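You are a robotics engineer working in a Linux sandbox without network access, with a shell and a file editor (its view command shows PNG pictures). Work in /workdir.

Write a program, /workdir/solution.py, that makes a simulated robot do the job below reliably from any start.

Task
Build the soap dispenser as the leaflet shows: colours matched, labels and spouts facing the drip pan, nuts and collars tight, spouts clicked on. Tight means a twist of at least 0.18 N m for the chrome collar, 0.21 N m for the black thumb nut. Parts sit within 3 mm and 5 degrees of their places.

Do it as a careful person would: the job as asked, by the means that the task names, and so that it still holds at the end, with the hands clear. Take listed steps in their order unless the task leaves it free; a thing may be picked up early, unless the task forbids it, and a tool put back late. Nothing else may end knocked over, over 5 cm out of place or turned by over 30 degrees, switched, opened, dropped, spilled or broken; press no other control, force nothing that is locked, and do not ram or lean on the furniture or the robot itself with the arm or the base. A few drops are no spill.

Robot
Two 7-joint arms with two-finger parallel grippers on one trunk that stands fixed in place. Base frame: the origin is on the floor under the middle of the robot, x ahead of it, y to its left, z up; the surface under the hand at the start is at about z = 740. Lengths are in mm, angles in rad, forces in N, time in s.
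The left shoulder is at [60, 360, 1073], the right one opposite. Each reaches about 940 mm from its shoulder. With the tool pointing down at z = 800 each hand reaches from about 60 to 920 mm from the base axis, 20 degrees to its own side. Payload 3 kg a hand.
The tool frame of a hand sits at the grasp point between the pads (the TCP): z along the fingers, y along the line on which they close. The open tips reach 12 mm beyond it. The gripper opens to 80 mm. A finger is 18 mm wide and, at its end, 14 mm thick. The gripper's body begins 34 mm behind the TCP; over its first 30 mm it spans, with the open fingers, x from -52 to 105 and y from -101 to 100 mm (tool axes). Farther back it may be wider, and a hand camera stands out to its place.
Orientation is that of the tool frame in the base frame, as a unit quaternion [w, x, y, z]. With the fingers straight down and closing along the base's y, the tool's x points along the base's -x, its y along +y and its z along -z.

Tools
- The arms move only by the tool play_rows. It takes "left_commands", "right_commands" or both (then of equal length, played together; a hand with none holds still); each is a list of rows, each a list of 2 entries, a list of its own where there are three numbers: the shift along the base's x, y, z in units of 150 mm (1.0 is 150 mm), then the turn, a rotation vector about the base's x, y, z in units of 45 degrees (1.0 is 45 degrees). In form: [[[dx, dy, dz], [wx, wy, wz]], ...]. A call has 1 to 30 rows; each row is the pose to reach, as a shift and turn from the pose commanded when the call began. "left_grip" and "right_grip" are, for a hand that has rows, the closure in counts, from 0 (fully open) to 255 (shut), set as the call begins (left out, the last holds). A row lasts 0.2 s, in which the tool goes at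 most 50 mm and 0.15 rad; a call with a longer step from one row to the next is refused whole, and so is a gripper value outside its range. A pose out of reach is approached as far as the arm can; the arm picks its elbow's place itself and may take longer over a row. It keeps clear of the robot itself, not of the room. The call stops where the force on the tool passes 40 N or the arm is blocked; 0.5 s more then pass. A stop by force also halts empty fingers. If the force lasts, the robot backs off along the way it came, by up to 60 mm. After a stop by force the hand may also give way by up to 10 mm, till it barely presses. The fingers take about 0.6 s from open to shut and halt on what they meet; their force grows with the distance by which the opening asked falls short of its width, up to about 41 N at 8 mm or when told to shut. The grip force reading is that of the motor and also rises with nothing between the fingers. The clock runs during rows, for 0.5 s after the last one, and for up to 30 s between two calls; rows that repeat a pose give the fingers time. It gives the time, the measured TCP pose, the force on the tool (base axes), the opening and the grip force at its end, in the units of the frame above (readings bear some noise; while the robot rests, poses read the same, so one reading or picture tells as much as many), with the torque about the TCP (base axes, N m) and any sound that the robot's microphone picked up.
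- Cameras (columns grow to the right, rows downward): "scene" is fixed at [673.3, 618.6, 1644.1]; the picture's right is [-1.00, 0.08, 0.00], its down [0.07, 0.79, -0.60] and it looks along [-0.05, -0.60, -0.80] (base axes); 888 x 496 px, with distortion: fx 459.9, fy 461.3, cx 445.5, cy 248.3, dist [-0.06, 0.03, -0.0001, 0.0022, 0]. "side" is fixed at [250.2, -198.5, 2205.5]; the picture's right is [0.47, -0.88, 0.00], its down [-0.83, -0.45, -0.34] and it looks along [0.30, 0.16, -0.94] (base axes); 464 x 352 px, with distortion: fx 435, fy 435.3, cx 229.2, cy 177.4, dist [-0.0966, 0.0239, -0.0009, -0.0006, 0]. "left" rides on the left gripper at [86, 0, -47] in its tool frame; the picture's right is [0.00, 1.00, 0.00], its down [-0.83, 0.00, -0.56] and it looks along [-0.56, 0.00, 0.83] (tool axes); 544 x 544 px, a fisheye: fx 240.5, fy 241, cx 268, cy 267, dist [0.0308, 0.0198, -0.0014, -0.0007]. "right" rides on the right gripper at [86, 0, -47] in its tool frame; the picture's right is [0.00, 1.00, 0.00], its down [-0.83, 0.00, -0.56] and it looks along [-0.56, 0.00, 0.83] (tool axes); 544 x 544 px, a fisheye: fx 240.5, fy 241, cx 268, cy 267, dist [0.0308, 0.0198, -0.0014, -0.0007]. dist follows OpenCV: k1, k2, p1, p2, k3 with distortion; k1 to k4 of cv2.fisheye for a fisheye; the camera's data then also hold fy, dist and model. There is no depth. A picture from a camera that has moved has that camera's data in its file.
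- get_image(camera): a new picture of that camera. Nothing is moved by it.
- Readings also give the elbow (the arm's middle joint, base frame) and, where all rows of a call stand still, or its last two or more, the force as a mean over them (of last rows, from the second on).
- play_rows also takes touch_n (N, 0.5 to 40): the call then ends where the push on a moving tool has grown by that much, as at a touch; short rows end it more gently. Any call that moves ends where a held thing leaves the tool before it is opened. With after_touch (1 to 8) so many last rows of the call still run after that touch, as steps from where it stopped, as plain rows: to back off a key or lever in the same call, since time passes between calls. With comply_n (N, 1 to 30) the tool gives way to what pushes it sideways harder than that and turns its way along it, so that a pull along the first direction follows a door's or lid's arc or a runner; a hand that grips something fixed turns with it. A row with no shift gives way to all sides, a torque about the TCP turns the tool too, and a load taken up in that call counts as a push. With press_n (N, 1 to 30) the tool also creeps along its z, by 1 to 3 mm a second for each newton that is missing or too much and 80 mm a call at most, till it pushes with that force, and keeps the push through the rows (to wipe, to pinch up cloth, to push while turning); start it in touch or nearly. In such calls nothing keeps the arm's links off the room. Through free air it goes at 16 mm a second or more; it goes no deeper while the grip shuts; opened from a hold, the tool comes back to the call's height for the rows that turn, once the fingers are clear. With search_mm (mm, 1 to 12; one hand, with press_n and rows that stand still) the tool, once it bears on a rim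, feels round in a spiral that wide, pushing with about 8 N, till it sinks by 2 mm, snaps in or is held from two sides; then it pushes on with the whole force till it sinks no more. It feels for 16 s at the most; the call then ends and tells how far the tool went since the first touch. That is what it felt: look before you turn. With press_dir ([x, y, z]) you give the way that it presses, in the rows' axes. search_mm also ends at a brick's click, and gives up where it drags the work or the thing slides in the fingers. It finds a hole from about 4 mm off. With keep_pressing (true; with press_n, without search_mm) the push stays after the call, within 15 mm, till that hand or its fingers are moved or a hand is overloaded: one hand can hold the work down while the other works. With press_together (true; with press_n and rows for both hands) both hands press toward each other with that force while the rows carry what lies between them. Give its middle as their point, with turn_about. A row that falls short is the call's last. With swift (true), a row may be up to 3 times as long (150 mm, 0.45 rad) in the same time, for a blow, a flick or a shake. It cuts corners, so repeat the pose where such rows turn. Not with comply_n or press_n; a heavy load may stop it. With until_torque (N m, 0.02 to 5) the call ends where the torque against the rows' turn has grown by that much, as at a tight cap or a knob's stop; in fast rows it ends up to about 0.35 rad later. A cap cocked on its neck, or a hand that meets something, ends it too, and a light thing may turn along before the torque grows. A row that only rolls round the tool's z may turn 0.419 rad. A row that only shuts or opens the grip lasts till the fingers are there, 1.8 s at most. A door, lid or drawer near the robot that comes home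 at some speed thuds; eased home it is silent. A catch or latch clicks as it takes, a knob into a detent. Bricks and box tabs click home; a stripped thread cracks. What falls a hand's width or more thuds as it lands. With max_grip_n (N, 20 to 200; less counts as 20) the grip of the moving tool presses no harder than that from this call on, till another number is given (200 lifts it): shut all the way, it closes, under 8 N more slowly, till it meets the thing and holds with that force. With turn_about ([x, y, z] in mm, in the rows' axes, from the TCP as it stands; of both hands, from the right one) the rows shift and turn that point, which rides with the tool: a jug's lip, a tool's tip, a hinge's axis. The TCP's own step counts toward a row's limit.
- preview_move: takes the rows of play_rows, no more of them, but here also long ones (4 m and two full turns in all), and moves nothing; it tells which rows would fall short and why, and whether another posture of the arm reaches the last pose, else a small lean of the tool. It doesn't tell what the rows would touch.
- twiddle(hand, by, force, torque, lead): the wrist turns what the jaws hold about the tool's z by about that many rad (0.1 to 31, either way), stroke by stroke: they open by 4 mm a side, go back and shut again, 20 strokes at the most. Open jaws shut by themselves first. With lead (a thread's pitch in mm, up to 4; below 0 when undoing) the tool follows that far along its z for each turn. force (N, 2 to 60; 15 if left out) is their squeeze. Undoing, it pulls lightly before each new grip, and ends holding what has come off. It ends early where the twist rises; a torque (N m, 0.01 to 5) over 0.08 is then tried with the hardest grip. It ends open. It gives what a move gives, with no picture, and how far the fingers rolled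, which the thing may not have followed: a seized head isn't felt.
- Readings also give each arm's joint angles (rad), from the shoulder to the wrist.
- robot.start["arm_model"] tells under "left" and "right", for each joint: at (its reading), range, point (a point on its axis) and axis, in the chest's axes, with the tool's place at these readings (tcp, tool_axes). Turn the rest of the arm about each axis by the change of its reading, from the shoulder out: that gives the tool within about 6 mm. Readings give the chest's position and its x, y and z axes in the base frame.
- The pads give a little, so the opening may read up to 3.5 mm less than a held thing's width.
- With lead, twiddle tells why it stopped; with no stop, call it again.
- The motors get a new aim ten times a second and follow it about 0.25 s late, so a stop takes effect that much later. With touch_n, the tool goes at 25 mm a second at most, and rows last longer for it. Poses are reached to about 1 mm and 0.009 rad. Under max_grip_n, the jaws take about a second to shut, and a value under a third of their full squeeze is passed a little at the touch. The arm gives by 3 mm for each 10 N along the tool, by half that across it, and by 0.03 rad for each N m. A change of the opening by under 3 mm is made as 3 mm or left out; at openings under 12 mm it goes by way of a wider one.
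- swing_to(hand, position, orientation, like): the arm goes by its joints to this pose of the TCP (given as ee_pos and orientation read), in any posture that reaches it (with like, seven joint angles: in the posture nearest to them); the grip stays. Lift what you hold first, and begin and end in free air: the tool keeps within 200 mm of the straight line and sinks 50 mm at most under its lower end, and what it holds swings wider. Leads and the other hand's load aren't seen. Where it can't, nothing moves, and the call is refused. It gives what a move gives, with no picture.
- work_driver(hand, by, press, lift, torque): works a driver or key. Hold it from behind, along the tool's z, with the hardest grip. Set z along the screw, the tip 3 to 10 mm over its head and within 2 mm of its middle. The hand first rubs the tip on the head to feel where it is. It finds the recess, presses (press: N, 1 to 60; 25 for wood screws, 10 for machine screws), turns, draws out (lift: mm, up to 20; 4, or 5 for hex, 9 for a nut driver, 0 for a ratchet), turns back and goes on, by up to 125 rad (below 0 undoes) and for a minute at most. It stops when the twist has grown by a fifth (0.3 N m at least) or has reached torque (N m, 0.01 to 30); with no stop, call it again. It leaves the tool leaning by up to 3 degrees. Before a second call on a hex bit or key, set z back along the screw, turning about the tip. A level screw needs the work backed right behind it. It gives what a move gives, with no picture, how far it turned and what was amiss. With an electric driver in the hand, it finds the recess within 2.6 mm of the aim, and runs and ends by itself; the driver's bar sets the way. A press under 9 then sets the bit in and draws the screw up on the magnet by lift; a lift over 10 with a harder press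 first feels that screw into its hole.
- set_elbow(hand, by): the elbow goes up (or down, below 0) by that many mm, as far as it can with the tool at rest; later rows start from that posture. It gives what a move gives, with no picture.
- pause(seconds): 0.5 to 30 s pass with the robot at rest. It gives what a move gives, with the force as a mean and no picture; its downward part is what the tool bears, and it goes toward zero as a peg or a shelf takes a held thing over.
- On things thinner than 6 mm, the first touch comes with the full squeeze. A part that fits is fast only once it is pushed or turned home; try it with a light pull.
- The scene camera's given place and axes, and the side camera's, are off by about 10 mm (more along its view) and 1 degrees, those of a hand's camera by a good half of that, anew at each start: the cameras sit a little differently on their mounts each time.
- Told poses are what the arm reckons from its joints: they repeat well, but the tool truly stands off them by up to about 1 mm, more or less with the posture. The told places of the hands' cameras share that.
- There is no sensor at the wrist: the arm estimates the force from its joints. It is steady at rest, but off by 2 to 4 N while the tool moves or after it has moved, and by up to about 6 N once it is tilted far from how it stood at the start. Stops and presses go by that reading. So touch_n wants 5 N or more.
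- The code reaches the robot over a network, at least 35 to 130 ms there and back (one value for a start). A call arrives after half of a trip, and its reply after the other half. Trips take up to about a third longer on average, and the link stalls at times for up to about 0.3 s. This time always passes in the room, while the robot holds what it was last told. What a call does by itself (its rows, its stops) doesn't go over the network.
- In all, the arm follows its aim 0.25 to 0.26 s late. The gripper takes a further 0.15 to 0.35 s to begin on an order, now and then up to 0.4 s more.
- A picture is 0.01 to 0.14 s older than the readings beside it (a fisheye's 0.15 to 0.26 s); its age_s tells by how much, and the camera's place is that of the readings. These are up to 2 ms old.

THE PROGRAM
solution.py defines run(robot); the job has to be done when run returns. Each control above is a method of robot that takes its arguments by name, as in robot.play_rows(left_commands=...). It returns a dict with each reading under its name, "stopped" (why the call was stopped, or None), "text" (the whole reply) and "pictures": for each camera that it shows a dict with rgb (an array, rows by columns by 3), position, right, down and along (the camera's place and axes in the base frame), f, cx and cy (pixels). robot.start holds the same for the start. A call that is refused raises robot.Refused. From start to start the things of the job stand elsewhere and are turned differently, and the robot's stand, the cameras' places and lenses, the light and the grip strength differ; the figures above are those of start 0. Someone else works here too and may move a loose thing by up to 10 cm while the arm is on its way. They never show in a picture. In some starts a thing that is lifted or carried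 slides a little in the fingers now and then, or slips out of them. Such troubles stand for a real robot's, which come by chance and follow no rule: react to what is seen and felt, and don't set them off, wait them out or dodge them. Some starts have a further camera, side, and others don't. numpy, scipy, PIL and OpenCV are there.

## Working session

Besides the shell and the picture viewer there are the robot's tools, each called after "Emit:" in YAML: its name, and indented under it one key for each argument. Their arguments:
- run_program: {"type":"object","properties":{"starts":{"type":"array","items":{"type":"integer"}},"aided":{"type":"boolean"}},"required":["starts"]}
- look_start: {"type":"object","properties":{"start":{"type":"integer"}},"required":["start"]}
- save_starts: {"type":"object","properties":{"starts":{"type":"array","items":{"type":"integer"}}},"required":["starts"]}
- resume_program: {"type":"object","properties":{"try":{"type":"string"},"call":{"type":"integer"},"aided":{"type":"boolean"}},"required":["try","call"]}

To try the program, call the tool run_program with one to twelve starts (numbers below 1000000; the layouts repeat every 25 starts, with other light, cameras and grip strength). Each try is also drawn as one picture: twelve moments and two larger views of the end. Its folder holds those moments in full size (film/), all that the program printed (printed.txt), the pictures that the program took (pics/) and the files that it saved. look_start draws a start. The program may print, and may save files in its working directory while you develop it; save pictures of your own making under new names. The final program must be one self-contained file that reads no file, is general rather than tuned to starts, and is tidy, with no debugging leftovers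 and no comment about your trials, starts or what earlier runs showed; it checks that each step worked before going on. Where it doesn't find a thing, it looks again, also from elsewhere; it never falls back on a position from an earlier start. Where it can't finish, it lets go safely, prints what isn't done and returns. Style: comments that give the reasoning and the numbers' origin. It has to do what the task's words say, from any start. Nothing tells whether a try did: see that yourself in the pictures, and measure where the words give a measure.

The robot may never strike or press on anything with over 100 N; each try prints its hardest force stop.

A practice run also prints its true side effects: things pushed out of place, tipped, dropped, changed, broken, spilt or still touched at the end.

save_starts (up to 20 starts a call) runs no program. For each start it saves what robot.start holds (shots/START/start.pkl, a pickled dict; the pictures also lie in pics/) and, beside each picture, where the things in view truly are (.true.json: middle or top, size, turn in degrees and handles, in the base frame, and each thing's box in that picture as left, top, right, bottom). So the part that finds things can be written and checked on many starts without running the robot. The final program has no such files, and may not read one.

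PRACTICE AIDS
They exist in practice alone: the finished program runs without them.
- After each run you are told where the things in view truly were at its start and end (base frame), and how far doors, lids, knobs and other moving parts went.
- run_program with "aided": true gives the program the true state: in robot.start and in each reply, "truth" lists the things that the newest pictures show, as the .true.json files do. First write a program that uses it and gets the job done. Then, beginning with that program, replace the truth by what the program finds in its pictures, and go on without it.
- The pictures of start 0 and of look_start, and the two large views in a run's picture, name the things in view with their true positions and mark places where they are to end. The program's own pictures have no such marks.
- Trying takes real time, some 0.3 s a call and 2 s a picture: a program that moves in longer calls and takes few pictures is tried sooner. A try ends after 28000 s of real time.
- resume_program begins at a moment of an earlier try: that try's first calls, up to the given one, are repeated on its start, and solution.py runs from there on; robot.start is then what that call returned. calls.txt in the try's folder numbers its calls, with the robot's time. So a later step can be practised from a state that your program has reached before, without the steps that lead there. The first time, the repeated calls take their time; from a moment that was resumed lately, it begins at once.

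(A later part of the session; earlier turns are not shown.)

```bash
cd /workdir && wc -l src/*.py && cat src/60_job.py
```

```text
   258 src/10_geometry.py
   247 src/20_parts.py
   234 src/30_vision.py
   126 src/32_search.py
   394 src/34_world.py
   186 src/40_arm.py
   290 src/50_plan.py
   256 src/55_scout.py
   430 src/60_job.py
  2421 total


# --------------------------------------------------------------------------------------------
# The job.
# --------------------------------------------------------------------------------------------

TOUCH = 6.0                  # N: over the 4 N by which the force reading errs in a move


class Job(Scout):
    def steps(self):
        """Give each part its place. Returns the parts in the leaflet's order."""
        w = self.world
        by_side = lambda parts: sorted(parts, key=lambda part: 0 if part.T is None else -part.T[1, 3])
        steps = [(w.pan, w.base, (-70, 0, 0.6)), (w.grid, w.pan, (0, 0, 3.2)),
                 *((tile, w.base, (-35, tile.y, 0)) for tile in w.tiles),
                 *((flask, w.base, (0, flask.y, 0)) for flask in w.flasks), (w.bar, w.base, (0, 0, 90.5)),
                 *((nut, w.base, (0, y, 95.5)) for nut, y in zip(by_side(w.nuts), (POSTS, -POSTS))),
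                 *((part, flask, (0, 0, z)) for parts, z in ((by_side(w.pumps), 111), (by_side(w.collars), 99), (w.spouts, 131))
                   for part, flask in zip(parts, w.flasks))]
        for part, host, offset in steps:
            part.host, part.on_host = host, shift(offset)
        return [part for part, _, _ in steps]

    def build(self):
        world = self.world
        self.begin()
        if self.missing():                 # what stands where isn't known could be knocked over
            self.search_table(self.survey())
        self.find(world.base)
        world.base.placed = True
        order = self.steps()
        # The step that is due is always the first one not done, so what gets knocked out is put back.
        for _ in range(len(order) + 6):
            to_come = [part for part in order if not part.done]
            if to_come:
                self.bring(to_come[0], to_come)
            else:
                self.review(world.base.middle)
                if all(part.done for part in order):
                    return

    def bring(self, part, to_come=(), away=()):
        """Put a part in its place and make it fast, in as many moves as that takes. Given points
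        to keep away from, only set it aside."""
        troubles = []
        for _ in range(20):
            try:
                if self.advance(part, to_come, away):
                    return
            except (Trouble, self.robot.Refused) as trouble:
                print(f"{part.name}: {trouble}")
                self.let_go()
                troubles.append(type(trouble))
                if len(troubles) == 8 or troubles.count(Missing) == 2:
                    break
        raise Trouble(f"the {part.name} could not be put in its place")

    def advance(self, part, to_come, away):
        """Do the next thing that a part needs. Returns whether that was the last for now."""
        if not len(away) and not part.host.placed:               # that has to be put right first
            return True
        self.find(part)
        if not part.upright and not part.inspected:
            self.inspect(part)
        if part.faces is not None and not len(away):
            self.look_for_label(part)
        # A part that only fell into its place may be caught just over it: it is put in anew.
        part.placed = part.placed or (part.fitted and part.sits)
        if part.placed:
            if not part.done:
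                (self.tighten if part.thread else self.point)(part)
            return part.done
        if part.kind.name in ("flask", "pump"):                  # these are what gets in the hand's way
            self.make_room(to_come)
        # What leans is set on its foot first, and so is a part whose label is still hidden.
        move = self.next_move(part, len(away) or part.faces is not None or (part.kind.stands and not part.upright), away)
        if not move:
            return False
        try:
            if not self.approach(part, move):
                return False
            self.pick(part, move)
            if move.final:
                self.rake(move.arm, to_come)
                self.fit_in(part, move)
            else:
                self.set_down(move.arm, move.to)
        except (Trouble, self.robot.Refused) as trouble:
            if not isinstance(trouble, Slip):                    # another grip may do better
                part.misses.append(move.start @ move.grasp)
            raise
        return len(away) > 0 or part.done

    # ---- Making room

    def effort(self, part, *without):
        """How awkward it is to take a part where it is; infinite if it can't be done."""
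        return self.planner.take(part, self.world.relief(part, *without))[1].min()

    def make_room(self, to_come):
        """Set aside now what the hand could no longer get at when its turn comes."""
        for k, part in enumerate(to_come[1:], 1):
            if part.T is None and part.last is not None:
                self.review(place(part.last, part.kind.middle))
            if part.T is not None:
                with self.world.supposing({other: other.seat for other in to_come[:k]}):
                    shut_in = np.isinf(self.effort(part))
                if shut_in and np.isfinite(self.effort(part)):
                    self.bring(part, away=[part.middle])

    def next_move(self, part, aside, away):
        """A move for the part; if there is none, a loose part that is in the way is set aside first."""
        move = self.planner.plan(part, part.seat, aside, away)
        if move:
            return move
        gaps = {other: other.solids.distance(part.middle[None])[0] for other in self.world.loose(part)}
        near = [other for other in sorted(gaps, key=gaps.get)[:5] if gaps[other] < 125]
        # First its neighbours, alone or together; then what may take up the room to set it down in.
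        for groups in ([[other] for other in near] + [near[:k] for k in range(2, len(near) + 1)],
                       [[other] for other in gaps if other not in near]):
            options = []
            for group in groups:
                with self.world.supposing(dict.fromkeys(group)):
                    if freed := self.planner.plan(part, part.seat, aside, away):
                        options.append((freed.cost + Planner.STAGE * len(group), freed.to, group))
            for _, to, group in sorted(options, key=lambda option: option[0]):
                needed = np.concatenate([place(T, part.kind.skin[::len(part.kind.skin) // 20]) for T in (part.T, to)])
                for other in group:
                    if self.planner.plan(other, other.seat, True, needed):
                        self.bring(other, away=needed)
                        return None
        part.ghosts.append(part.middle)
        part.lose()
        raise Trouble("no hand can get at it")

    def rake(self, arm, to_come):
        """With a pump in hand, push out into the open what stands in too tight a nook for a hand."""
        world = self.world
        for part in world.loose() if arm.part in world.pumps else ():
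            if part in to_come and part.kind.radius < 45 and np.isinf(self.effort(part, *world.loose())):
                for _ in range(6):
                    push = self.effort(part, *world.loose()) > 7 and self.planner.push(arm, part)
                    if not push:
                        break
                    self.travel(arm, raised(push[0], 35))
                    if self.lower(arm, push[0], 1.5) < 3:
                        arm.line(push[1], 5, touch_n=TOUCH)
                    arm.line(raised(arm.pose, 45), DESCENT, rest=2)
                    if not arm.holding:
                        raise Slip()
                    view = self.look(arm)
                    self.check_hold(arm, view)
                    self.inspect(part, [view])

    # ---- Taking

    def lower(self, arm, T, enough, step=5):
        """Go straight down towards a pose until a touch. Returns how far over it the hand ends. The
        force reading can err by as much as a touch, so one that comes too early is tried again."""
        for _ in range(5):
            before = arm.pose[2, 3]
            stopped = arm.line(T, step, touch_n=TOUCH)
            short = arm.pose[2, 3] - T[2, 3]
            if arm.part and not arm.holding:
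                raise Slip()
            if not stopped and short > 1.5:                      # it bears on something: ease off
                arm.play([raised(arm.pose, short - 0.5)])
            if not stopped or short <= enough or before - arm.pose[2, 3] < 0.8:
                break
        return short

    def approach(self, part, move):
        """Go over the part and look again. Returns whether the planned move still holds."""
        view = self.look(move.arm, raised(move.start @ move.grasp, HOVER), move.opening)
        # One picture tells distance and turn poorly; the earlier ones make up for that.
        T = self.world.refine(part, part.T, [view, *part.views], FLAT, CLOSE_UP)[1]
        if part.kind.fold == 0 and part.upright:                 # a round part keeps the turn it was given
            T = shift(T[:3, 3] - part.T[:3, 3]) @ part.T
        evidence, moved = self.world.evidence(part, T, [view]), part.off(T)
        if not part.inspected and (evidence < 1.2 * part.kind.seen or moved > 3):
            self.inspect(part)
            return False
        if evidence < part.kind.seen:      # it was seen from close by a moment ago: the fingers hide it
            return True
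        move.start, part.T = T @ inverse(part.T) @ move.start, T
        return moved < 3.5

    def pick(self, part, move):
        arm, tool = move.arm, move.start @ move.grasp
        arm.width, rise = move.width, self.planner.rise(part, part.T, self.world.relief(part)) + 10
        arm.line(raised(tool, HOVER - 8))
        blocked = self.lower(arm, tool, 1.5) > 2.5
        if not blocked:
            arm.grip(0, max_grip_n=200)
        if blocked or not arm.holding:
            gap = arm.gap
            arm.grip(move.opening)
            arm.line(raised(arm.pose, HOVER), DESCENT)
            part.ghosts.append(part.middle)
            part.lose()
            raise Trouble("the hand met something on its way down" if blocked else f"the jaws shut to {gap} mm, not {move.width}")
        # The pads centre the part and square it up; along them it stays as it was seen.
        x, _, z, _, tip, _ = unscrew(inverse(arm.pose) @ tool)
        arm.part, arm.hold, arm.origin = part, screw(np.array([x, 0, z, 0, tip, 0])) @ inverse(move.grasp), move.start
        part.last, part.T, part.turned, part.ghosts = part.T, None, 0.0, []
        part.fitted = part.felt = part.tight = False
        arm.line(raised(arm.pose, rise), DESCENT)
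        if not arm.holding:
            raise Slip()

    # ---- Putting

    def check_hold(self, arm, view):
        """A part may have slid down or tipped between the pads; held by its round body or neck, a
        spout or a flask may also have swivelled."""
        part, T = arm.part, arm.pose @ arm.hold
        closing = arm.pose[:3, 1]
        axes = np.transpose([unit(np.cross(closing, Z)), closing, unit(np.cross(np.cross(closing, Z), closing))])
        swivel = 12 * (part.kind.name in ("spout", "flask") and arm.width < 30)
        evidence, seen = self.world.refine_swivelled(part, T, swivel, [view], (0.7, 0.3, 4, 0.3, 5, 0.5), CLOSE_UP, pose(arm.pose[:3, 3], axes))
        with self.world.supposing({part: T}):
            if part.off(seen) > 1.5 and evidence > max(self.world.evidence(part, T, [view]) + 0.1, part.kind.seen):
                arm.hold = inverse(arm.pose) @ seen

    def check_host(self, part, view):
        """Whether the place for a part is still about where it was. One picture doesn't tell the
        base's place better than several did; a flask or the pan has play, and is fitted anew."""
        world = self.world
        evidence, T = world.refine_base([view])
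        moved = np.linalg.norm(place(T @ inverse(world.base.T), part.seat[:3, 3]) - part.seat[:3, 3])
        if part.host is not world.base:
            sign, T = world.refine(part.host, part.host.T, [view], (1, 1, 0.1, 0.1, 0.1, 1))
            world.move(part.host, T if sign > part.host.kind.seen else part.host.T)
        return evidence > 0.15 and moved < 7

    def release(self, arm):
        """Open and rise straight. The part is taken to be where the hand held it."""
        part, T = arm.part, arm.pose @ arm.hold
        arm.grip(min(max(arm.width + 12, 13), 80))
        arm.part, part.T, part.views, part.inspected = None, T, [], False
        arm.line(arm.drawn_in(raised(arm.pose, HOVER)), DESCENT, rest=2)

    def set_down(self, arm, T):
        part = arm.part
        rise = self.planner.rise(part, T, self.world.relief()) + 20
        self.check_hold(arm, self.look(arm, raised(T @ inverse(arm.hold), rise)))
        tool = T @ inverse(arm.hold)
        arm.line(raised(tool, rise - 3))
        if abs(T[2, 2]) > 0.99 and not part.kind.stands:         # into a holder
            self.insert(arm, tool)
        else:
            self.lower(arm, raised(tool, -7), 10)
        self.release(arm)
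        fallen = part.kind.levelled(part.T)                      # let go of on its edge, it falls onto its nearest side
        part.T = raised(fallen, place(T, part.kind.skin)[:, 2].min() - place(fallen, part.kind.skin)[:, 2].min())

    def insert(self, arm, tool):
        """Lower a part into its place; where it catches on the rim, feel or tap round the spot. It
        is in once it is well under the rim: it may have slid down a few mm in the fingers."""
        kind = arm.part.kind
        self.lower(arm, raised(tool, kind.entry + 3), 1)
        taps = [(0, 0)] + [(radius, 180 + 60 * k + 30 * ring) for ring, radius in enumerate((1.1, 2.2)) for k in range(6)]
        for radius, towards in taps:
            aim = shift(radius * leaning(90, towards)) @ tool
            if radius:
                arm.play([raised(arm.pose, 3), raised(aim, arm.pose[2, 3] + 3 - aim[2, 3])])
            # A grid that catches at one end tips in the fingers, which then get within 4.5 mm.
            over, allowed = self.lower(arm, raised(aim, -7), 9, 3) - 7, 3 if kind.name == "grid" else min(kind.entry / 2, 5)
            # Feeling round bears on the rim all the while, so it is only for parts that go into the base itself.
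            if not radius and allowed <= over < kind.entry + 5 and kind.name in ("pan", "tile", "nut"):
                arm.play([raised(arm.pose, 1)])
                arm.part.felt = True
                if arm.feel():
                    allowed = kind.entry - 1
                over = arm.pose[2, 3] - tool[2, 3]
            if over < allowed and arm.holding:
                return True
        return False

    def snap(self, arm, tool):
        """Put a spout on its stem and push it home. That takes about 12 N, by which the arm gives some 7 mm."""
        arm.heard = ""
        if self.insert(arm, tool):
            home = raised(arm.pose, tool[2, 3] - arm.pose[2, 3])
            for deep in (raised(home, -8), raised(home, -12)):
                if "snap" not in arm.heard:
                    arm.play(between(arm.pose, deep, 3) + [deep] + between(deep, home, 6), touch_n=24)
        arm.part.tight = "snap" in arm.heard
        return arm.part.tight

    def point(self, part):
        """A spout that is clicked on still turns on its stem: turn it to face the drip pan."""
        grasps, cost, start = self.planner.take(part, self.world.relief(part))
        a, g = np.unravel_index(np.where(grasps.fine, cost, np.inf).argmin(), cost.shape)
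        if np.isinf(cost[a, g]):
            raise Trouble("no hand can get at it to turn it")
        arm, tool = self.arms[a], start[a, g] @ grasps.T[g]
        self.look(arm, raised(tool, HOVER), grasps.opening[g])
        if self.lower(arm, tool, 1.5) < 2.5:
            arm.grip(0, max_grip_n=30)
            arm.roll(part.yaw, 2, 0)
            arm.grip(grasps.opening[g])
        arm.line(raised(arm.pose, HOVER), DESCENT, rest=2)
        self.verify(part, [self.look(arm)])

    def fit_in(self, part, move):
        arm, spin = move.arm, inverse(part.seat) @ move.to
        rise = self.planner.rise(part, part.seat, self.world.relief()) + 18
        view = self.look(arm, raised(part.seat @ spin @ inverse(arm.hold), rise))
        self.check_hold(arm, view)
        with self.world.supposing({part: arm.pose @ arm.hold}):                  # it hides what is behind it
            as_known = self.check_host(part, view)
        if as_known or part.retried:
            tool = part.seat @ spin @ inverse(arm.hold)
            arm.line(raised(tool, rise - 4))
            if self.snap(arm, tool) if part in self.world.spouts else self.insert(arm, tool):
                self.release(arm)
                part.fitted = True
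                return self.verify(part, [self.look(arm)])
            arm.line(raised(tool, rise), DESCENT)
        self.let_go()
        self.measure_hosts(part)
        part.retried = True
        raise Trouble("it does not go in" if as_known else "its place is not as it was seen before")

    def verify(self, part, views):
        """See that a part sits in its place: from over it and, where that leaves a doubt, from all round."""
        world, part.T = self.world, part.seat
        evidence, T = world.refine_swivelled(part, part.seat, 9 * (part in world.spouts), views, SNUG)
        if evidence < part.kind.seen or part.felt or part in (world.pan, world.grid):
            views = self.close_ups(part)
            self.confirm([world.base], views)
            evidence, T = world.refine_swivelled(part, part.seat, 60 * (part in world.spouts), views, SNUG)
            if self.perched(part, views):
                raise Trouble("it is caught on the rim")
        if evidence > 0.8 * part.kind.seen:
            part.T = T
        elif not part.tight:               # a click tells more than a poor picture
            part.lose()
            raise Trouble("it does not sit in its place")
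        if part.kind.label is not None:
            if world.label_shares(part, views)[0, 1] < 0.15:
                views = self.look_at_face(part, part.T)
            bare, weight = world.label_shares(part, views)[0]
            if weight > 0.08 and bare > 0.26 * weight:
                part.lose()
                raise Trouble("its label is not in front")
        part.placed = True

    def let_go(self):
        """After trouble: put back what is still held, and note what is not."""
        for arm in self.arms:
            part = arm.part
            if part and arm.holding:
                try:
                    self.set_down(arm, arm.origin)
                except (Trouble, self.robot.Refused) as trouble:
                    print(f"{part.name}: {trouble}")
            if arm.part:
                self.release(arm)
                part.lose()

    # ---- Screwing

    def stroke(self, arm, thread, most, torque):
        """Shut on a threaded part, turn it by up to so much, and let go. Returns how far the hand
        turned and whether the part held against the torque (N m), or None for no part."""
        start, arm.width = arm.twist(arm.pose), thread.width
        # At this squeeze the pads slip at some 0.6 N m: well over what is asked, and no thread strips.
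        arm.grip(0, max_grip_n=30)
        found = arm.holding
        held = found and bool(arm.roll(most, 20, thread.pitch, until_torque=torque))
        if held:                           # slowly on, till the pads slip
            arm.roll(30, 4, thread.pitch)
        turned = start - arm.twist(arm.pose)
        arm.grip(thread.width + 10)
        return (turned, held) if found else None

    def tighten(self, part):
        """Turn a nut or a collar, stroke by stroke, until it has held against the fingers four times."""
        thread = THREADS[part.kind.name]
        aim = tool_at(place(part.seat, (0, 0, thread.height - thread.sink)))
        arm = max(self.arms, key=lambda arm: arm.posture(aim)[0])
        first = arm.side * np.degrees(arm.last_joint.mean()) + 125
        tool = aim @ turn(Z, arm.twist(aim) - first)
        self.look(arm, arm.drawn_in(raised(tool, HOVER - 15)), thread.width + 12)
        found, held = self.lower(arm, tool, 1.5) < 2.5, 0
        while found and held < 4 and part.turned < thread.turn + 1500:
            at = first - arm.twist(arm.pose)
            if at > 170:
                arm.roll(-at, 23, thread.pitch)
                at = 0
                if apart(arm.pose, tool)[0] > 0.8:
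                    arm.play([tool])
            # The torque reading is rough: on the way down only a high one is heeded, and a stroke
            # that isn't stopped there shows that the stops before it meant nothing.
            torque = 0.35 if part.turned < thread.turn - 100 else thread.twist + 0.04
            if found := self.stroke(arm, thread, 240 - at, torque):
                part.turned += found[0]
                held = held + 1 if found[1] else held * (part.turned > thread.turn)
        # One that binds before its thread is run down is cocked, and is taken off again.
        part.tight = held == 4 and part.turned > 0.8 * thread.turn
        if found and not part.tight:
            for _ in range(2):             # a nut's turns are too many for one call
                by = np.radians(min(part.turned, thread.turn) / 2 + 45)
                self.readings.update(self.robot.twiddle(hand=arm.name, by=-by, lead=-thread.pitch))
            arm.grip(thread.width + 10)
            part.fitted = False
        arm.line(arm.drawn_in(raised(arm.pose, HOVER - 15)), DESCENT)
        if not part.tight:
            part.lose()
            self.measure_hosts(part)
            raise Trouble("it does not run down its thread" if found else "the fingers do not find it on its thread")
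        part.T = part.seat


def run(robot):
    cv2.setNumThreads(1)
    job = Job(robot)
    try:
        job.build()
    except (Trouble, robot.Refused) as trouble:
        print(f"Stopped: {trouble}.")
        job.let_go()
    for arm in job.arms:
        with contextlib.suppress(Trouble, robot.Refused):
            job.park(arm)
    undone = [part.name for part in job.world.parts if not part.done and part is not job.world.leaflet]
    print("Not done: " + ", ".join(undone) + "." if undone else "The dispenser is built.")
```

```bash
cd /workdir && cat src/34_world.py
```

```text
# --------------------------------------------------------------------------------------------
# The robot's picture of the bench: which part is where.
# --------------------------------------------------------------------------------------------

# Doubts for fit(), in mm and degrees along and about x, y and z.
FLAT = (6, 6, 0.1, 0.05, 0.05, 8)          # it lies flat and may only have slid
FREE = (6, 6, 4, 6, 6, 8)
SNUG = (1.2, 1.2, 0.3, 0.3, 0.3, 1.5)      # it sits in its place, which leaves it a little play
CLOSE_UP = (9, 7, 5, 4, 3, 2, 1.5)         # reaches for fit(), in pixels, when the camera is near


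class Part:
    def __init__(self, kind, colour=None, y=0.0):
        self.kind, self.shape, self.y = KINDS[kind], KINDS[kind].shape, y
        self.tone = colour or self.kind.tone
        self.name = f"{colour} {kind}" if colour else kind
        self.T = None                      # its pose; None while that isn't known
        self.last = None                   # where it was last known to be
        self.host = self.on_host = None    # the part that it goes on, and its place in that one's frame
        self.fitted = False                # whether the hand felt it go into its place
        self.felt = False                  # whether it had to feel round for that, which drags the base along
        self.placed = self.tight = False   # whether it was seen there, and is screwed or clicked fast
        self.thread = THREADS[kind].sink if kind in THREADS else 0.0
        self.turned = 0.0                  # how far it has been screwed on
        self.retried = False               # whether its place has been measured anew
        self.misses = []                   # tool poses with which something went wrong
        self.ghosts = []                   # places where the fingers did not find it
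        self.lose()

    def lose(self):
        self.last, self.T, self.placed = self.last if self.T is None else self.T, None, False
        self.views = []                    # the pictures that its pose is from
        self.inspected = False             # whether those were taken from close by, from several sides
        # Until its label is found: for each place where that may be, what was seen there.
        self.faces = None if self.kind.label is None else np.zeros((4, 2))

    def find(self, T, views):
        """Of the poses with the same outline, the one is taken that is turned least from the last."""
        self.T, self.views = min(T @ self.kind.likes, key=lambda like: 0 if self.last is None else apart(like, self.last)[1]), views

    def off(self, T):
        """By how much a pose differs from the part's own, where that is most."""
        return np.linalg.norm(place(T, self.kind.skin) - place(self.T, self.kind.skin), axis=1).max()

    @property
    def done(self):
        """A spout is left with half of the 5 degrees that the task allows; the rest is for the eye's error."""
        return self.placed and (self.tight and abs(self.yaw) < 2.5 if self.kind.name == "spout" else self.tight or not self.thread)

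    @property
    def yaw(self):
        """How far it is turned from its place."""
        return wrap(self.kind.fold * heading((inverse(self.seat) @ self.T)[:3, 0])) / max(self.kind.fold, 1)

    @property
    def seat(self):
        """Its place; until it is tight, on top of its thread."""
        host = self.host.T if self.host.placed else self.host.seat
        if self.host.kind.name == "flask":                       # it may stand a little askew in its pocket
            host = pose(host[:3, 3], self.host.seat[:3, :3])
        return host @ self.on_host @ shift(0, 0, 0 if self.tight else self.thread)

    @property
    def sits(self):
        """Whether it is in its place as nearly as pictures tell; a thread may still be undone."""
        x, y, z = place(inverse(self.seat), self.T[:3, 3])
        return self.upright and np.hypot(x, y) < 2.5 and -2.5 - self.thread * (not self.tight) < z < 2.5 and abs(self.yaw) < 4 and self.faces is None

    @property
    def upright(self):
        return self.T[2, 2] > np.cos(np.radians(4))

    @property
    def middle(self):
        return place(self.T, self.kind.middle)

    @property
    def solids(self):
        return self.shape.solids.at(self.T)


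class World:
    def __init__(self):
        self.mat = types.SimpleNamespace(shape=mat_shape(), T=None)
        self.bench = bench_shape().solids
        self.leaflet, self.base, self.pan, self.grid, self.bar = map(Part, ("leaflet", "base", "pan", "grid", "bar"))
        self.tiles, self.flasks, self.spouts = ([Part(kind, colour, y) for colour, y in POCKETS.items()]
                                                for kind in ("tile", "flask", "spout"))
        self.pumps, self.collars = ([Part(kind) for _ in POCKETS] for kind in ("pump", "collar"))
        self.nuts = [Part("nut"), Part("nut")]
        # In the order in which they are looked for: what is easy to tell comes first.
        self.parts = [self.base, self.bar, self.leaflet, *self.tiles, *self.pumps, *self.flasks, self.pan,
                      self.grid, *self.spouts, *self.nuts, *self.collars]
        self.reliefs = {}

    def known(self, *without):
        return [part for part in self.parts if part.T is not None and part not in without]

    def solids(self, *without):
        return sum((part.solids for part in self.known(*without)), self.bench.at(self.mat.T))

    @contextlib.contextmanager
    def supposing(self, poses):
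        """For a while, take parts to be at other poses, or (None) not to be there at all."""
        before = {part: part.T for part in poses}
        for part in poses:
            part.T = poses[part]
        yield
        for part in poses:
            part.T = before[part]

    def loose(self, *without):
        return [part for part in self.known(self.leaflet, *without) if not part.placed]

    def holders(self, part):
        """The part's poses in the free holders for its kind."""
        poses = [self.mat.T @ shift(at) for at in HOLDERS.get(part.kind.name, ())]
        return [T for T in poses if all(np.linalg.norm(other.middle - place(T, part.kind.middle)) > 25 for other in self.known(part))]

    def locked(self, part):
        """Whether a part is held fast by a thread or a click, its own or that of a part over it."""
        over = {"flask": self.nuts, "bar": self.nuts, "pump": [collar for collar in self.collars if collar.host is part.host]}
        return any(other.tight for other in over.get(part.kind.name, [part]))

    def relief(self, *without):
        """The relief of all that is known; that of the bench and the last one made are kept."""
        key = b"".join(part.T.tobytes() for part in self.known(*without))
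        if self.reliefs.get("key") != key:
            if self.reliefs.get("mat") is not self.mat.T:
                self.reliefs.update(mat=self.mat.T, bench=Relief(self.bench.at(self.mat.T)).z)
            loose = sum((part.solids for part in self.known(*without)), Solids())
            self.reliefs.update(key=key, all=Relief(loose, self.reliefs["bench"]))
        return self.reliefs["all"]

    def ground(self, *without):
        """The height on which a thing may rest at given points: the relief without its thin walls."""
        level = cv2.morphologyEx(self.relief(*without).z, cv2.MORPH_OPEN, np.ones((11, 11)))
        return Relief(Solids(), np.maximum(level, TABLE)).at

    def best_views(self, part, T, views, count=6):
        """The views that show a part at this pose largest."""
        others, points = self.solids(part), place(T, part.shape.edges[::len(part.shape.edges) // 12 + 1, :3])
        worth = [(view.sees(points) & ~others.hide(points, view.eye, -1)).mean()
                 / np.linalg.norm(points.mean(0) - view.eye) ** 2 for view in views]
        return [views[k] for k in np.argsort(worth)[::-1][:count] if worth[k] > 0.1 * max(worth)]

    def witness(self, part, T, views):
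        """From 0 for no sign of a part at this pose to 1 for every edge in its place; and how much
        of its edges is in view, in points as seen from 200 mm."""
        others = self.solids(part)
        agreement, weight = np.sum([(0, 0)] + [view.evidence(part.shape, T, others, part.tone) for view in views], axis=0)
        return agreement / (weight + 3), weight

    def evidence(self, part, T, views):
        return self.witness(part, T, views)[0]

    def refine(self, part, T, views, doubt, reaches=(5, 4, 3, 2, 1.5), frame=None):
        """Fit a part from a guess some mm off. The doubts are about its middle, or in the given
        frame. Gives (evidence, pose)."""
        others = self.solids(part)
        if part.tone in HUES and doubt[0] > 3:                   # the edge of a colour is found from farther off
            T = fit(part.shape, T, views, others, doubt, shift(place(T, part.kind.middle)), (14, 10, 7), part.tone)
        T = fit(part.shape, T, views, others, doubt, shift(place(T, part.kind.middle)) if frame is None else frame, reaches)
        return self.evidence(part, T, views), T

    def refine_swivelled(self, part, T, most, *arguments):
        """The same for a part that may have swivelled by up to so much, more than one fit can follow.
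        A flask's outline tells its turn only faintly, so for it a swivel has to fit clearly better."""
        fits = {degrees: self.refine(part, T @ turn(Z, degrees), *arguments) for degrees in range(-most, most + 1, 3)}
        return fits[max(fits, key=lambda degrees: fits[degrees][0] - 0.04 * (degrees != 0 and part in self.flasks))]

    def refine_perched(self, part, views):
        """The pose of the pan or the grid if it is caught on the rim round its place, else None.
        One end is then some 5 mm up, and its middle half of that."""
        evidence, T = max((self.refine(part, raised(part.seat, up), views, FREE) for up in (0, 3)), key=lambda result: result[0])
        up = place(T, part.kind.middle)[2] - place(part.seat, part.kind.middle)[2]
        return T if evidence > part.kind.seen and up > 1.7 else None

    def move(self, part, T):
        """Note that a part has moved, with all that sits on it."""
        for other in self.known():
            if other.placed and other.host is part:
                self.move(other, T @ inverse(part.T) @ other.T)
        part.T = T

    def refine_base(self, views):
        """Fit the base together with all that sits on it, which hides much of it. Gives (evidence, pose)."""
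        whole, placed = Shape(), [part for part in self.known() if part.placed]
        for part in placed:
            whole.join(part.shape, inverse(self.base.T) @ part.T)
        others = self.solids(*placed)
        T = fit(whole, self.base.T, views, others, FLAT, reaches=CLOSE_UP)
        agreement, weight = np.sum([view.evidence(whole, T, others) for view in views], axis=0)
        return agreement / (weight + 3), T

    def label_shares(self, part, views):
        """For each place where a part's label may be: how much of it was seen bare, and at all."""
        shares, others = np.zeros((4, 2)), self.solids(part)
        for (k, face), view in itertools.product(enumerate(part.T @ part.kind.likes), views):
            points = place(face, part.kind.label)
            sight = view.eye - points.mean((0, 1))
            square_on, uv, points = -face[:3, 0] @ unit(sight), view.project(points), points.reshape(-1, 3)
            weight = (view.sees(points) & ~others.hide(points, view.eye, 3)) * square_on * 200 ** 2 / (sight @ sight)
            if part.kind.name == "flask" and square_on > 0.25:
                shares[k] += np.mean(weight * sample(view.tones[part.tone], uv).ravel() / 255), weight.mean()
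            elif part.kind.name == "tile" and weight.min() > 0.9:                # only close-ups show its letters
                # White letters make the colour's paleness go up and down along the row: by 0.045 or
                # more, against 0.02 on a bare face.
                rgb = sample(view.image, uv).mean(0)
                paleness = rgb.min(1) / (rgb.max(1) + 1)
                rough = np.std(paleness - ndimage.gaussian_filter1d(paleness, 3))
                shares[k] += weight.mean() * np.array([np.exp(-(rough / 0.027) ** 2), 1])
        return shares

    def find_label(self, part, views):
        """Turn a part's pose to put the label where it is likeliest. That is sure once the label is
        seen, or three of its four places are seen bare."""
        likes = part.kind.likes
        bare, weight = (faces := part.faces + self.label_shares(part, views)).T
        # A label shows under a sixth of the flask's colour; a bare face, even with glare, over a quarter.
        share = np.where(weight > 0.08, bare / (weight + 1e-9), 0.23)
        turned = np.array([apart(part.T @ like, part.T if part.last is None else part.last)[1] for like in likes])
        best = likes[np.argmin(share + 1e-5 * turned)]
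        part.T, part.faces = part.T @ best, faces[[np.abs(likes - best @ like).sum((1, 2)).argmin() for like in likes]]
        if share.min() < 0.2 or (share > 0.26).sum() == 3:
            part.faces = None

    def examine(self, part, T, views, ground):
        """Fit a part as lying flat and, on uneven ground, also as leaning. Gives (evidence, pose)."""
        skin, middle = place(T, part.kind.skin), place(T, part.kind.middle)
        heights = ground(middle + (skin - middle) * 1.2)
        heights = heights[heights < skin[:, 2].min() + 25]
        if not len(heights):
            return 0.0, T
        results = [self.refine_resting(part, shift(0, 0, z - skin[:, 2].min()) @ T, views, ground, FLAT)
                   for z in {np.percentile(heights, share, method="nearest") for share in (30, 70)}]
        if np.ptp(heights) > 3:
            results.append(self.refine_resting(part, settle(part.kind, T, ground), views, ground))
        if part.last is not None and (self.relief(part).at(skin) - ground(skin)).max() > 3:      # it fell on thin walls
            results.append(self.refine_resting(part, settle(part.kind, T, self.relief(part).at), views, ground))
        return max(results, key=lambda result: result[0])

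    def refine_resting(self, part, T, views, ground, doubt=FREE):
        """Fit a part that has to end on the ground, neither over nor in it, and leaning by under 50
        degrees. A fit that is free in all six ways has to do a little better than a flat one."""
        evidence, T = self.refine(part, T, views, doubt)
        skin, rest = place(T, part.kind.skin), part.kind.nearest_rest(T)
        under, lean = self.relief(part).at(skin, 1), angle_between(rest[2, :3], T[2, :3])
        if doubt is FREE and lean < 12 and np.ptp(under) < 1:    # there is nothing for it to lean on
            T = part.kind.levelled(T)
            return self.refine_resting(part, raised(T, under[0] - place(T, part.kind.skin)[:, 2].min()), views, ground, FLAT)
        floating, sunk = np.percentile(skin[:, 2] - under, 1), np.percentile(ground(skin, -3) - skin[:, 2], 98)
        return evidence - 0.02 * (doubt is FREE) - 0.03 * max(floating - 2, 0) - 0.08 * max(sunk - 2, 0) - (lean > 50), T

    def polish(self, part, evidence, T, views, ground):
        """A fit can catch on the wrong edges: try again from around it while that helps."""
        for _ in range(3):
            rest = part.kind.nearest_rest(T)
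            R, middle = T @ inverse(rest), place(T, part.kind.middle)
            along, across = np.ptp(place(rest, part.kind.skin), axis=0)[:2] / 12 + 4
            hops = [shift(k * along, 0, 0) for k in (1, -1)] + [shift(0, k * across, 0) for k in (1, -1)]
            if part.kind.looks or rest[2, 2] < 0.9:
                hops += [turn(Z, k * min(25, 800 / part.kind.radius)) for k in (1, -1)]
            level = shift(middle) @ swing(R[:3, 2], Z) @ pose(axes=R[:3, :3])
            results = [self.examine(part, level @ hop @ pose(axes=rest[:3, :3]) @ shift(-part.kind.middle), views, ground)
                       for hop in hops]
            if R[2, 2] < 0.99:
                results += [self.refine_resting(part, about(middle, turn(axis, k)) @ T, views, ground)
                            for axis in (X, Y) for k in (0, 10, -10)]
            best = max(results, key=lambda result: result[0])
            if best[0] < evidence + 0.015:
                break
            evidence, T = best
        return evidence, T

    def caught(self, part, views):
        """Fits for a part that was last over a holder or its own place: in it, or caught on top of it."""
        entry = part.kind.entry
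        for T in self.holders(part) + ([part.seat] if part.host and part.host.placed else []):
            if np.linalg.norm((T - part.last)[:2, 3]) < 100 and (near := self.best_views(part, T, views)):
                for height, doubt in ((0, FLAT), (0, FREE), (entry / 2, FREE), (entry, FREE)):
                    evidence, fitted = self.refine(part, raised(T, height), near, doubt)
                    # An empty place has some edges like the part's own, so it takes more to count.
                    yield evidence - 0.05 - 0.03 * (doubt is FREE), fitted, near

    def search(self, parts, views, low, high, strict=1.0):
        """Look for lost parts between two corners (x, y); those that are found get their pose."""
        ground = self.ground()
        flat = Layers(views, low, high, ground)
        # A part that leans on a step has its foot on the lower ground beside it.
        lowest = lambda cells: ndimage.minimum_filter(ground(cells), 29)
        stepped = Layers(views, low, high, lowest)
        by_a_step = np.ptp([f(flat.cells[..., 2], 15) for f in (ndimage.minimum_filter, ndimage.maximum_filter)], axis=0) > 3
        for part in parts:
            kind, results = part.kind, []

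            def merit(result):
                evidence, T, _ = result
                return evidence - 0.06 * sum(np.linalg.norm(place(T, kind.middle) - ghost) < 8 for ghost in part.ghosts)

            def consider(layers, rest, count, fitter, allowed=True):
                span = 360 if rest[2, 2] ** 2 < 0.99 else 360 / kind.looks if kind.looks else 1
                # The turn between two tries moves the part's end by under two cells.
                yaws = np.arange(0, span, min(200 / kind.radius, 12))
                seeds = [seed for seed in layers.find(part.shape, rest, yaws, part.tone, 14, allowed)
                         if not self.collides(part, seed[1], 0.12)]
                for score, T in seeds[:count]:
                    near = self.best_views(part, T, views)
                    if near and score > 0.4 * seeds[0][0]:
                        evidence, T = fitter(part, T, near, ground)
                        if not self.collides(part, T):
                            # It is likeliest upright, and not on top of something else.
                            perched = place(T, kind.skin)[:, 2].min() > TABLE + MAT + 3
                            results.append((evidence - 0.03 * (1 - T[2, 2]) - 0.12 * perched * (part.last is None), T, near))
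                results.sort(key=merit, reverse=True)

            if part.last is not None and (near := self.best_views(part, part.last, views)):
                evidence, T = self.refine_resting(part, part.last, near, ground)
                results += [] if self.collides(part, T) else [(evidence, T, near)]
            for rest in kind.unheld:
                consider(flat, rest, 4 if rest[2, 2] > 0.9 else 2, self.examine)
            if not results or merit(results[0]) < kind.seen + 0.15:
                if kind.radius < 45:
                    for degrees, axis in itertools.product((22, 44, 66), (X, -X, Y, -Y) if kind.looks else (X,)):
                        consider(stepped, kind.resting(turn(axis, degrees)), 2, self.refine_resting, by_a_step)
                else:                      # a long part may bridge two things as high as the base
                    consider(flat, raised(kind.unheld[0], 12), 2, self.examine)
            if results and results[0][0] > 0.5 * kind.seen:
                results[0] = *self.polish(part, *results[0], ground), results[0][2]
            if part.last is not None:
                results += self.caught(part, views)
            if results and merit(best := max(results, key=merit)) > strict * kind.seen:
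                part.find(*best[1:])

    def collides(self, part, T, share=0.04):
        """Whether more than a share of a part at this pose would be inside others, or it is off the table."""
        bench = self.bench.at(self.mat.T)
        others = sum((other.solids for other in self.known(part)), bench.only(slice(2, None)))
        skin = place(T, part.kind.skin[::len(part.kind.skin) // 150 + 1])
        on_table = bench.only([0]).distance(np.r_[skin.mean(0)[:2], TABLE - 1][None])[0] < 0
        distance = others.distance(skin)
        middles = np.reshape([other.middle for other in self.known(part)], (-1, 3))
        swallows = (part.shape.solids.at(T).distance(middles) < -4).any()
        return not on_table or swallows or (distance < -1).mean() > share or (distance < 1).mean() > 0.4 + share

    def find_mat(self, views):
        """Roughly, as the place where a teal rectangle of its size fits best. Gives how well, up to 1."""
        cells = np.stack(np.meshgrid(np.arange(350, 1250, 5.0), np.arange(-950, 950, 5.0), [TABLE + MAT], indexing="ij"), -1)[:, :, 0]
        teal, total = np.zeros((2, *cells.shape[:2]), np.float32)
        for view in views:
            weight = view.sees(cells.reshape(-1, 3), 4).reshape(total.shape) * (400 / np.linalg.norm(cells - view.eye, axis=-1)) ** 4
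            teal, total = teal + weight * sample(view.tones["teal"], view.project(cells)) / 255, total + weight
        teal, best = (teal / (total + 0.003)).astype(np.float32), 0
        patch = np.stack(np.meshgrid(*[np.arange(-460, 461, 5.0)] * 2, [-1], indexing="ij"), -1).reshape(-1, 3)
        for yaw in range(-15, 16, 3):
            distance = self.mat.shape.solids.at(turn(Z, yaw)).distance(patch).reshape(185, 185)
            # Teal counts most just inside the rim, and against it just outside.
            pattern = np.where(distance < 0, 1 + 2 * (distance > -25), -3 * (distance < 25))
            score = cv2.filter2D(teal, -1, (pattern / pattern[distance < 0].sum()).astype(np.float32), borderType=cv2.BORDER_CONSTANT)
            if score.max() > best:
                best, self.mat.T = score.max(), shift(cells.reshape(-1, 3)[score.argmax()]) @ turn(Z, yaw)
        return best

    def find_leaflet(self, views):
        """Its print, slid down the slope to the table, falls on the line of its foot."""
        behind = place(self.mat.T, (260, 0, 80))
        views = [view for view in views if np.linalg.norm(view.project(behind) - view.centre) < 190]
        x, y, z = place(inverse(self.mat.T), triangulate(views)).T
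        foot = x - (z + MAT) / np.tan(np.radians(60))
        keep = (foot > 150) & (foot < 300) & (z > 10) & (np.abs(y) < 400)
        if keep.sum() > 20:
            slope, at_middle = siegelslopes(foot[keep], y[keep])
            middle = np.percentile(y[keep & (np.abs(foot - slope * y - at_middle) < 4)], [1, 99]).mean()
            self.leaflet.T = self.mat.T @ shift(at_middle + slope * middle, middle, -MAT) @ turn(Z, -np.degrees(np.arctan(slope)))


def settle(kind, T, ground):
    """Let a part down onto uneven ground: tip it, with its top kept in place, while its middle sinks."""
    skin = kind.skin[::len(kind.skin) // 400 + 1]
    top = place(T, kind.middle)
    top[2] = place(T, skin)[:, 2].max()
    for limit in (0.15, 0.15, 0.08, 0.03):
        points = place(T, skin)
        arm, room = points - points.mean(0), points[:, 2] - ground(points)
        keep = room > -12                  # what is higher than that stands beside it, not under it
        if not keep.any():
            break
        sink, *tip = linprog([1, 0, 0], -np.c_[room * 0 + 1, arm[:, 1], -arm[:, 0]][keep], room[keep],
                             bounds=[(None, None), (-limit, limit), (-limit, limit)]).x
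        T = about(np.r_[top[:2], points[:, 2].mean()] if limit < 0.1 else top, screw(np.r_[0, 0, 0, tip, 0])) @ T
        T = shift(0, 0, points[:, 2].mean() + sink - place(T, skin)[:, 2].mean()) @ T
    return T
```

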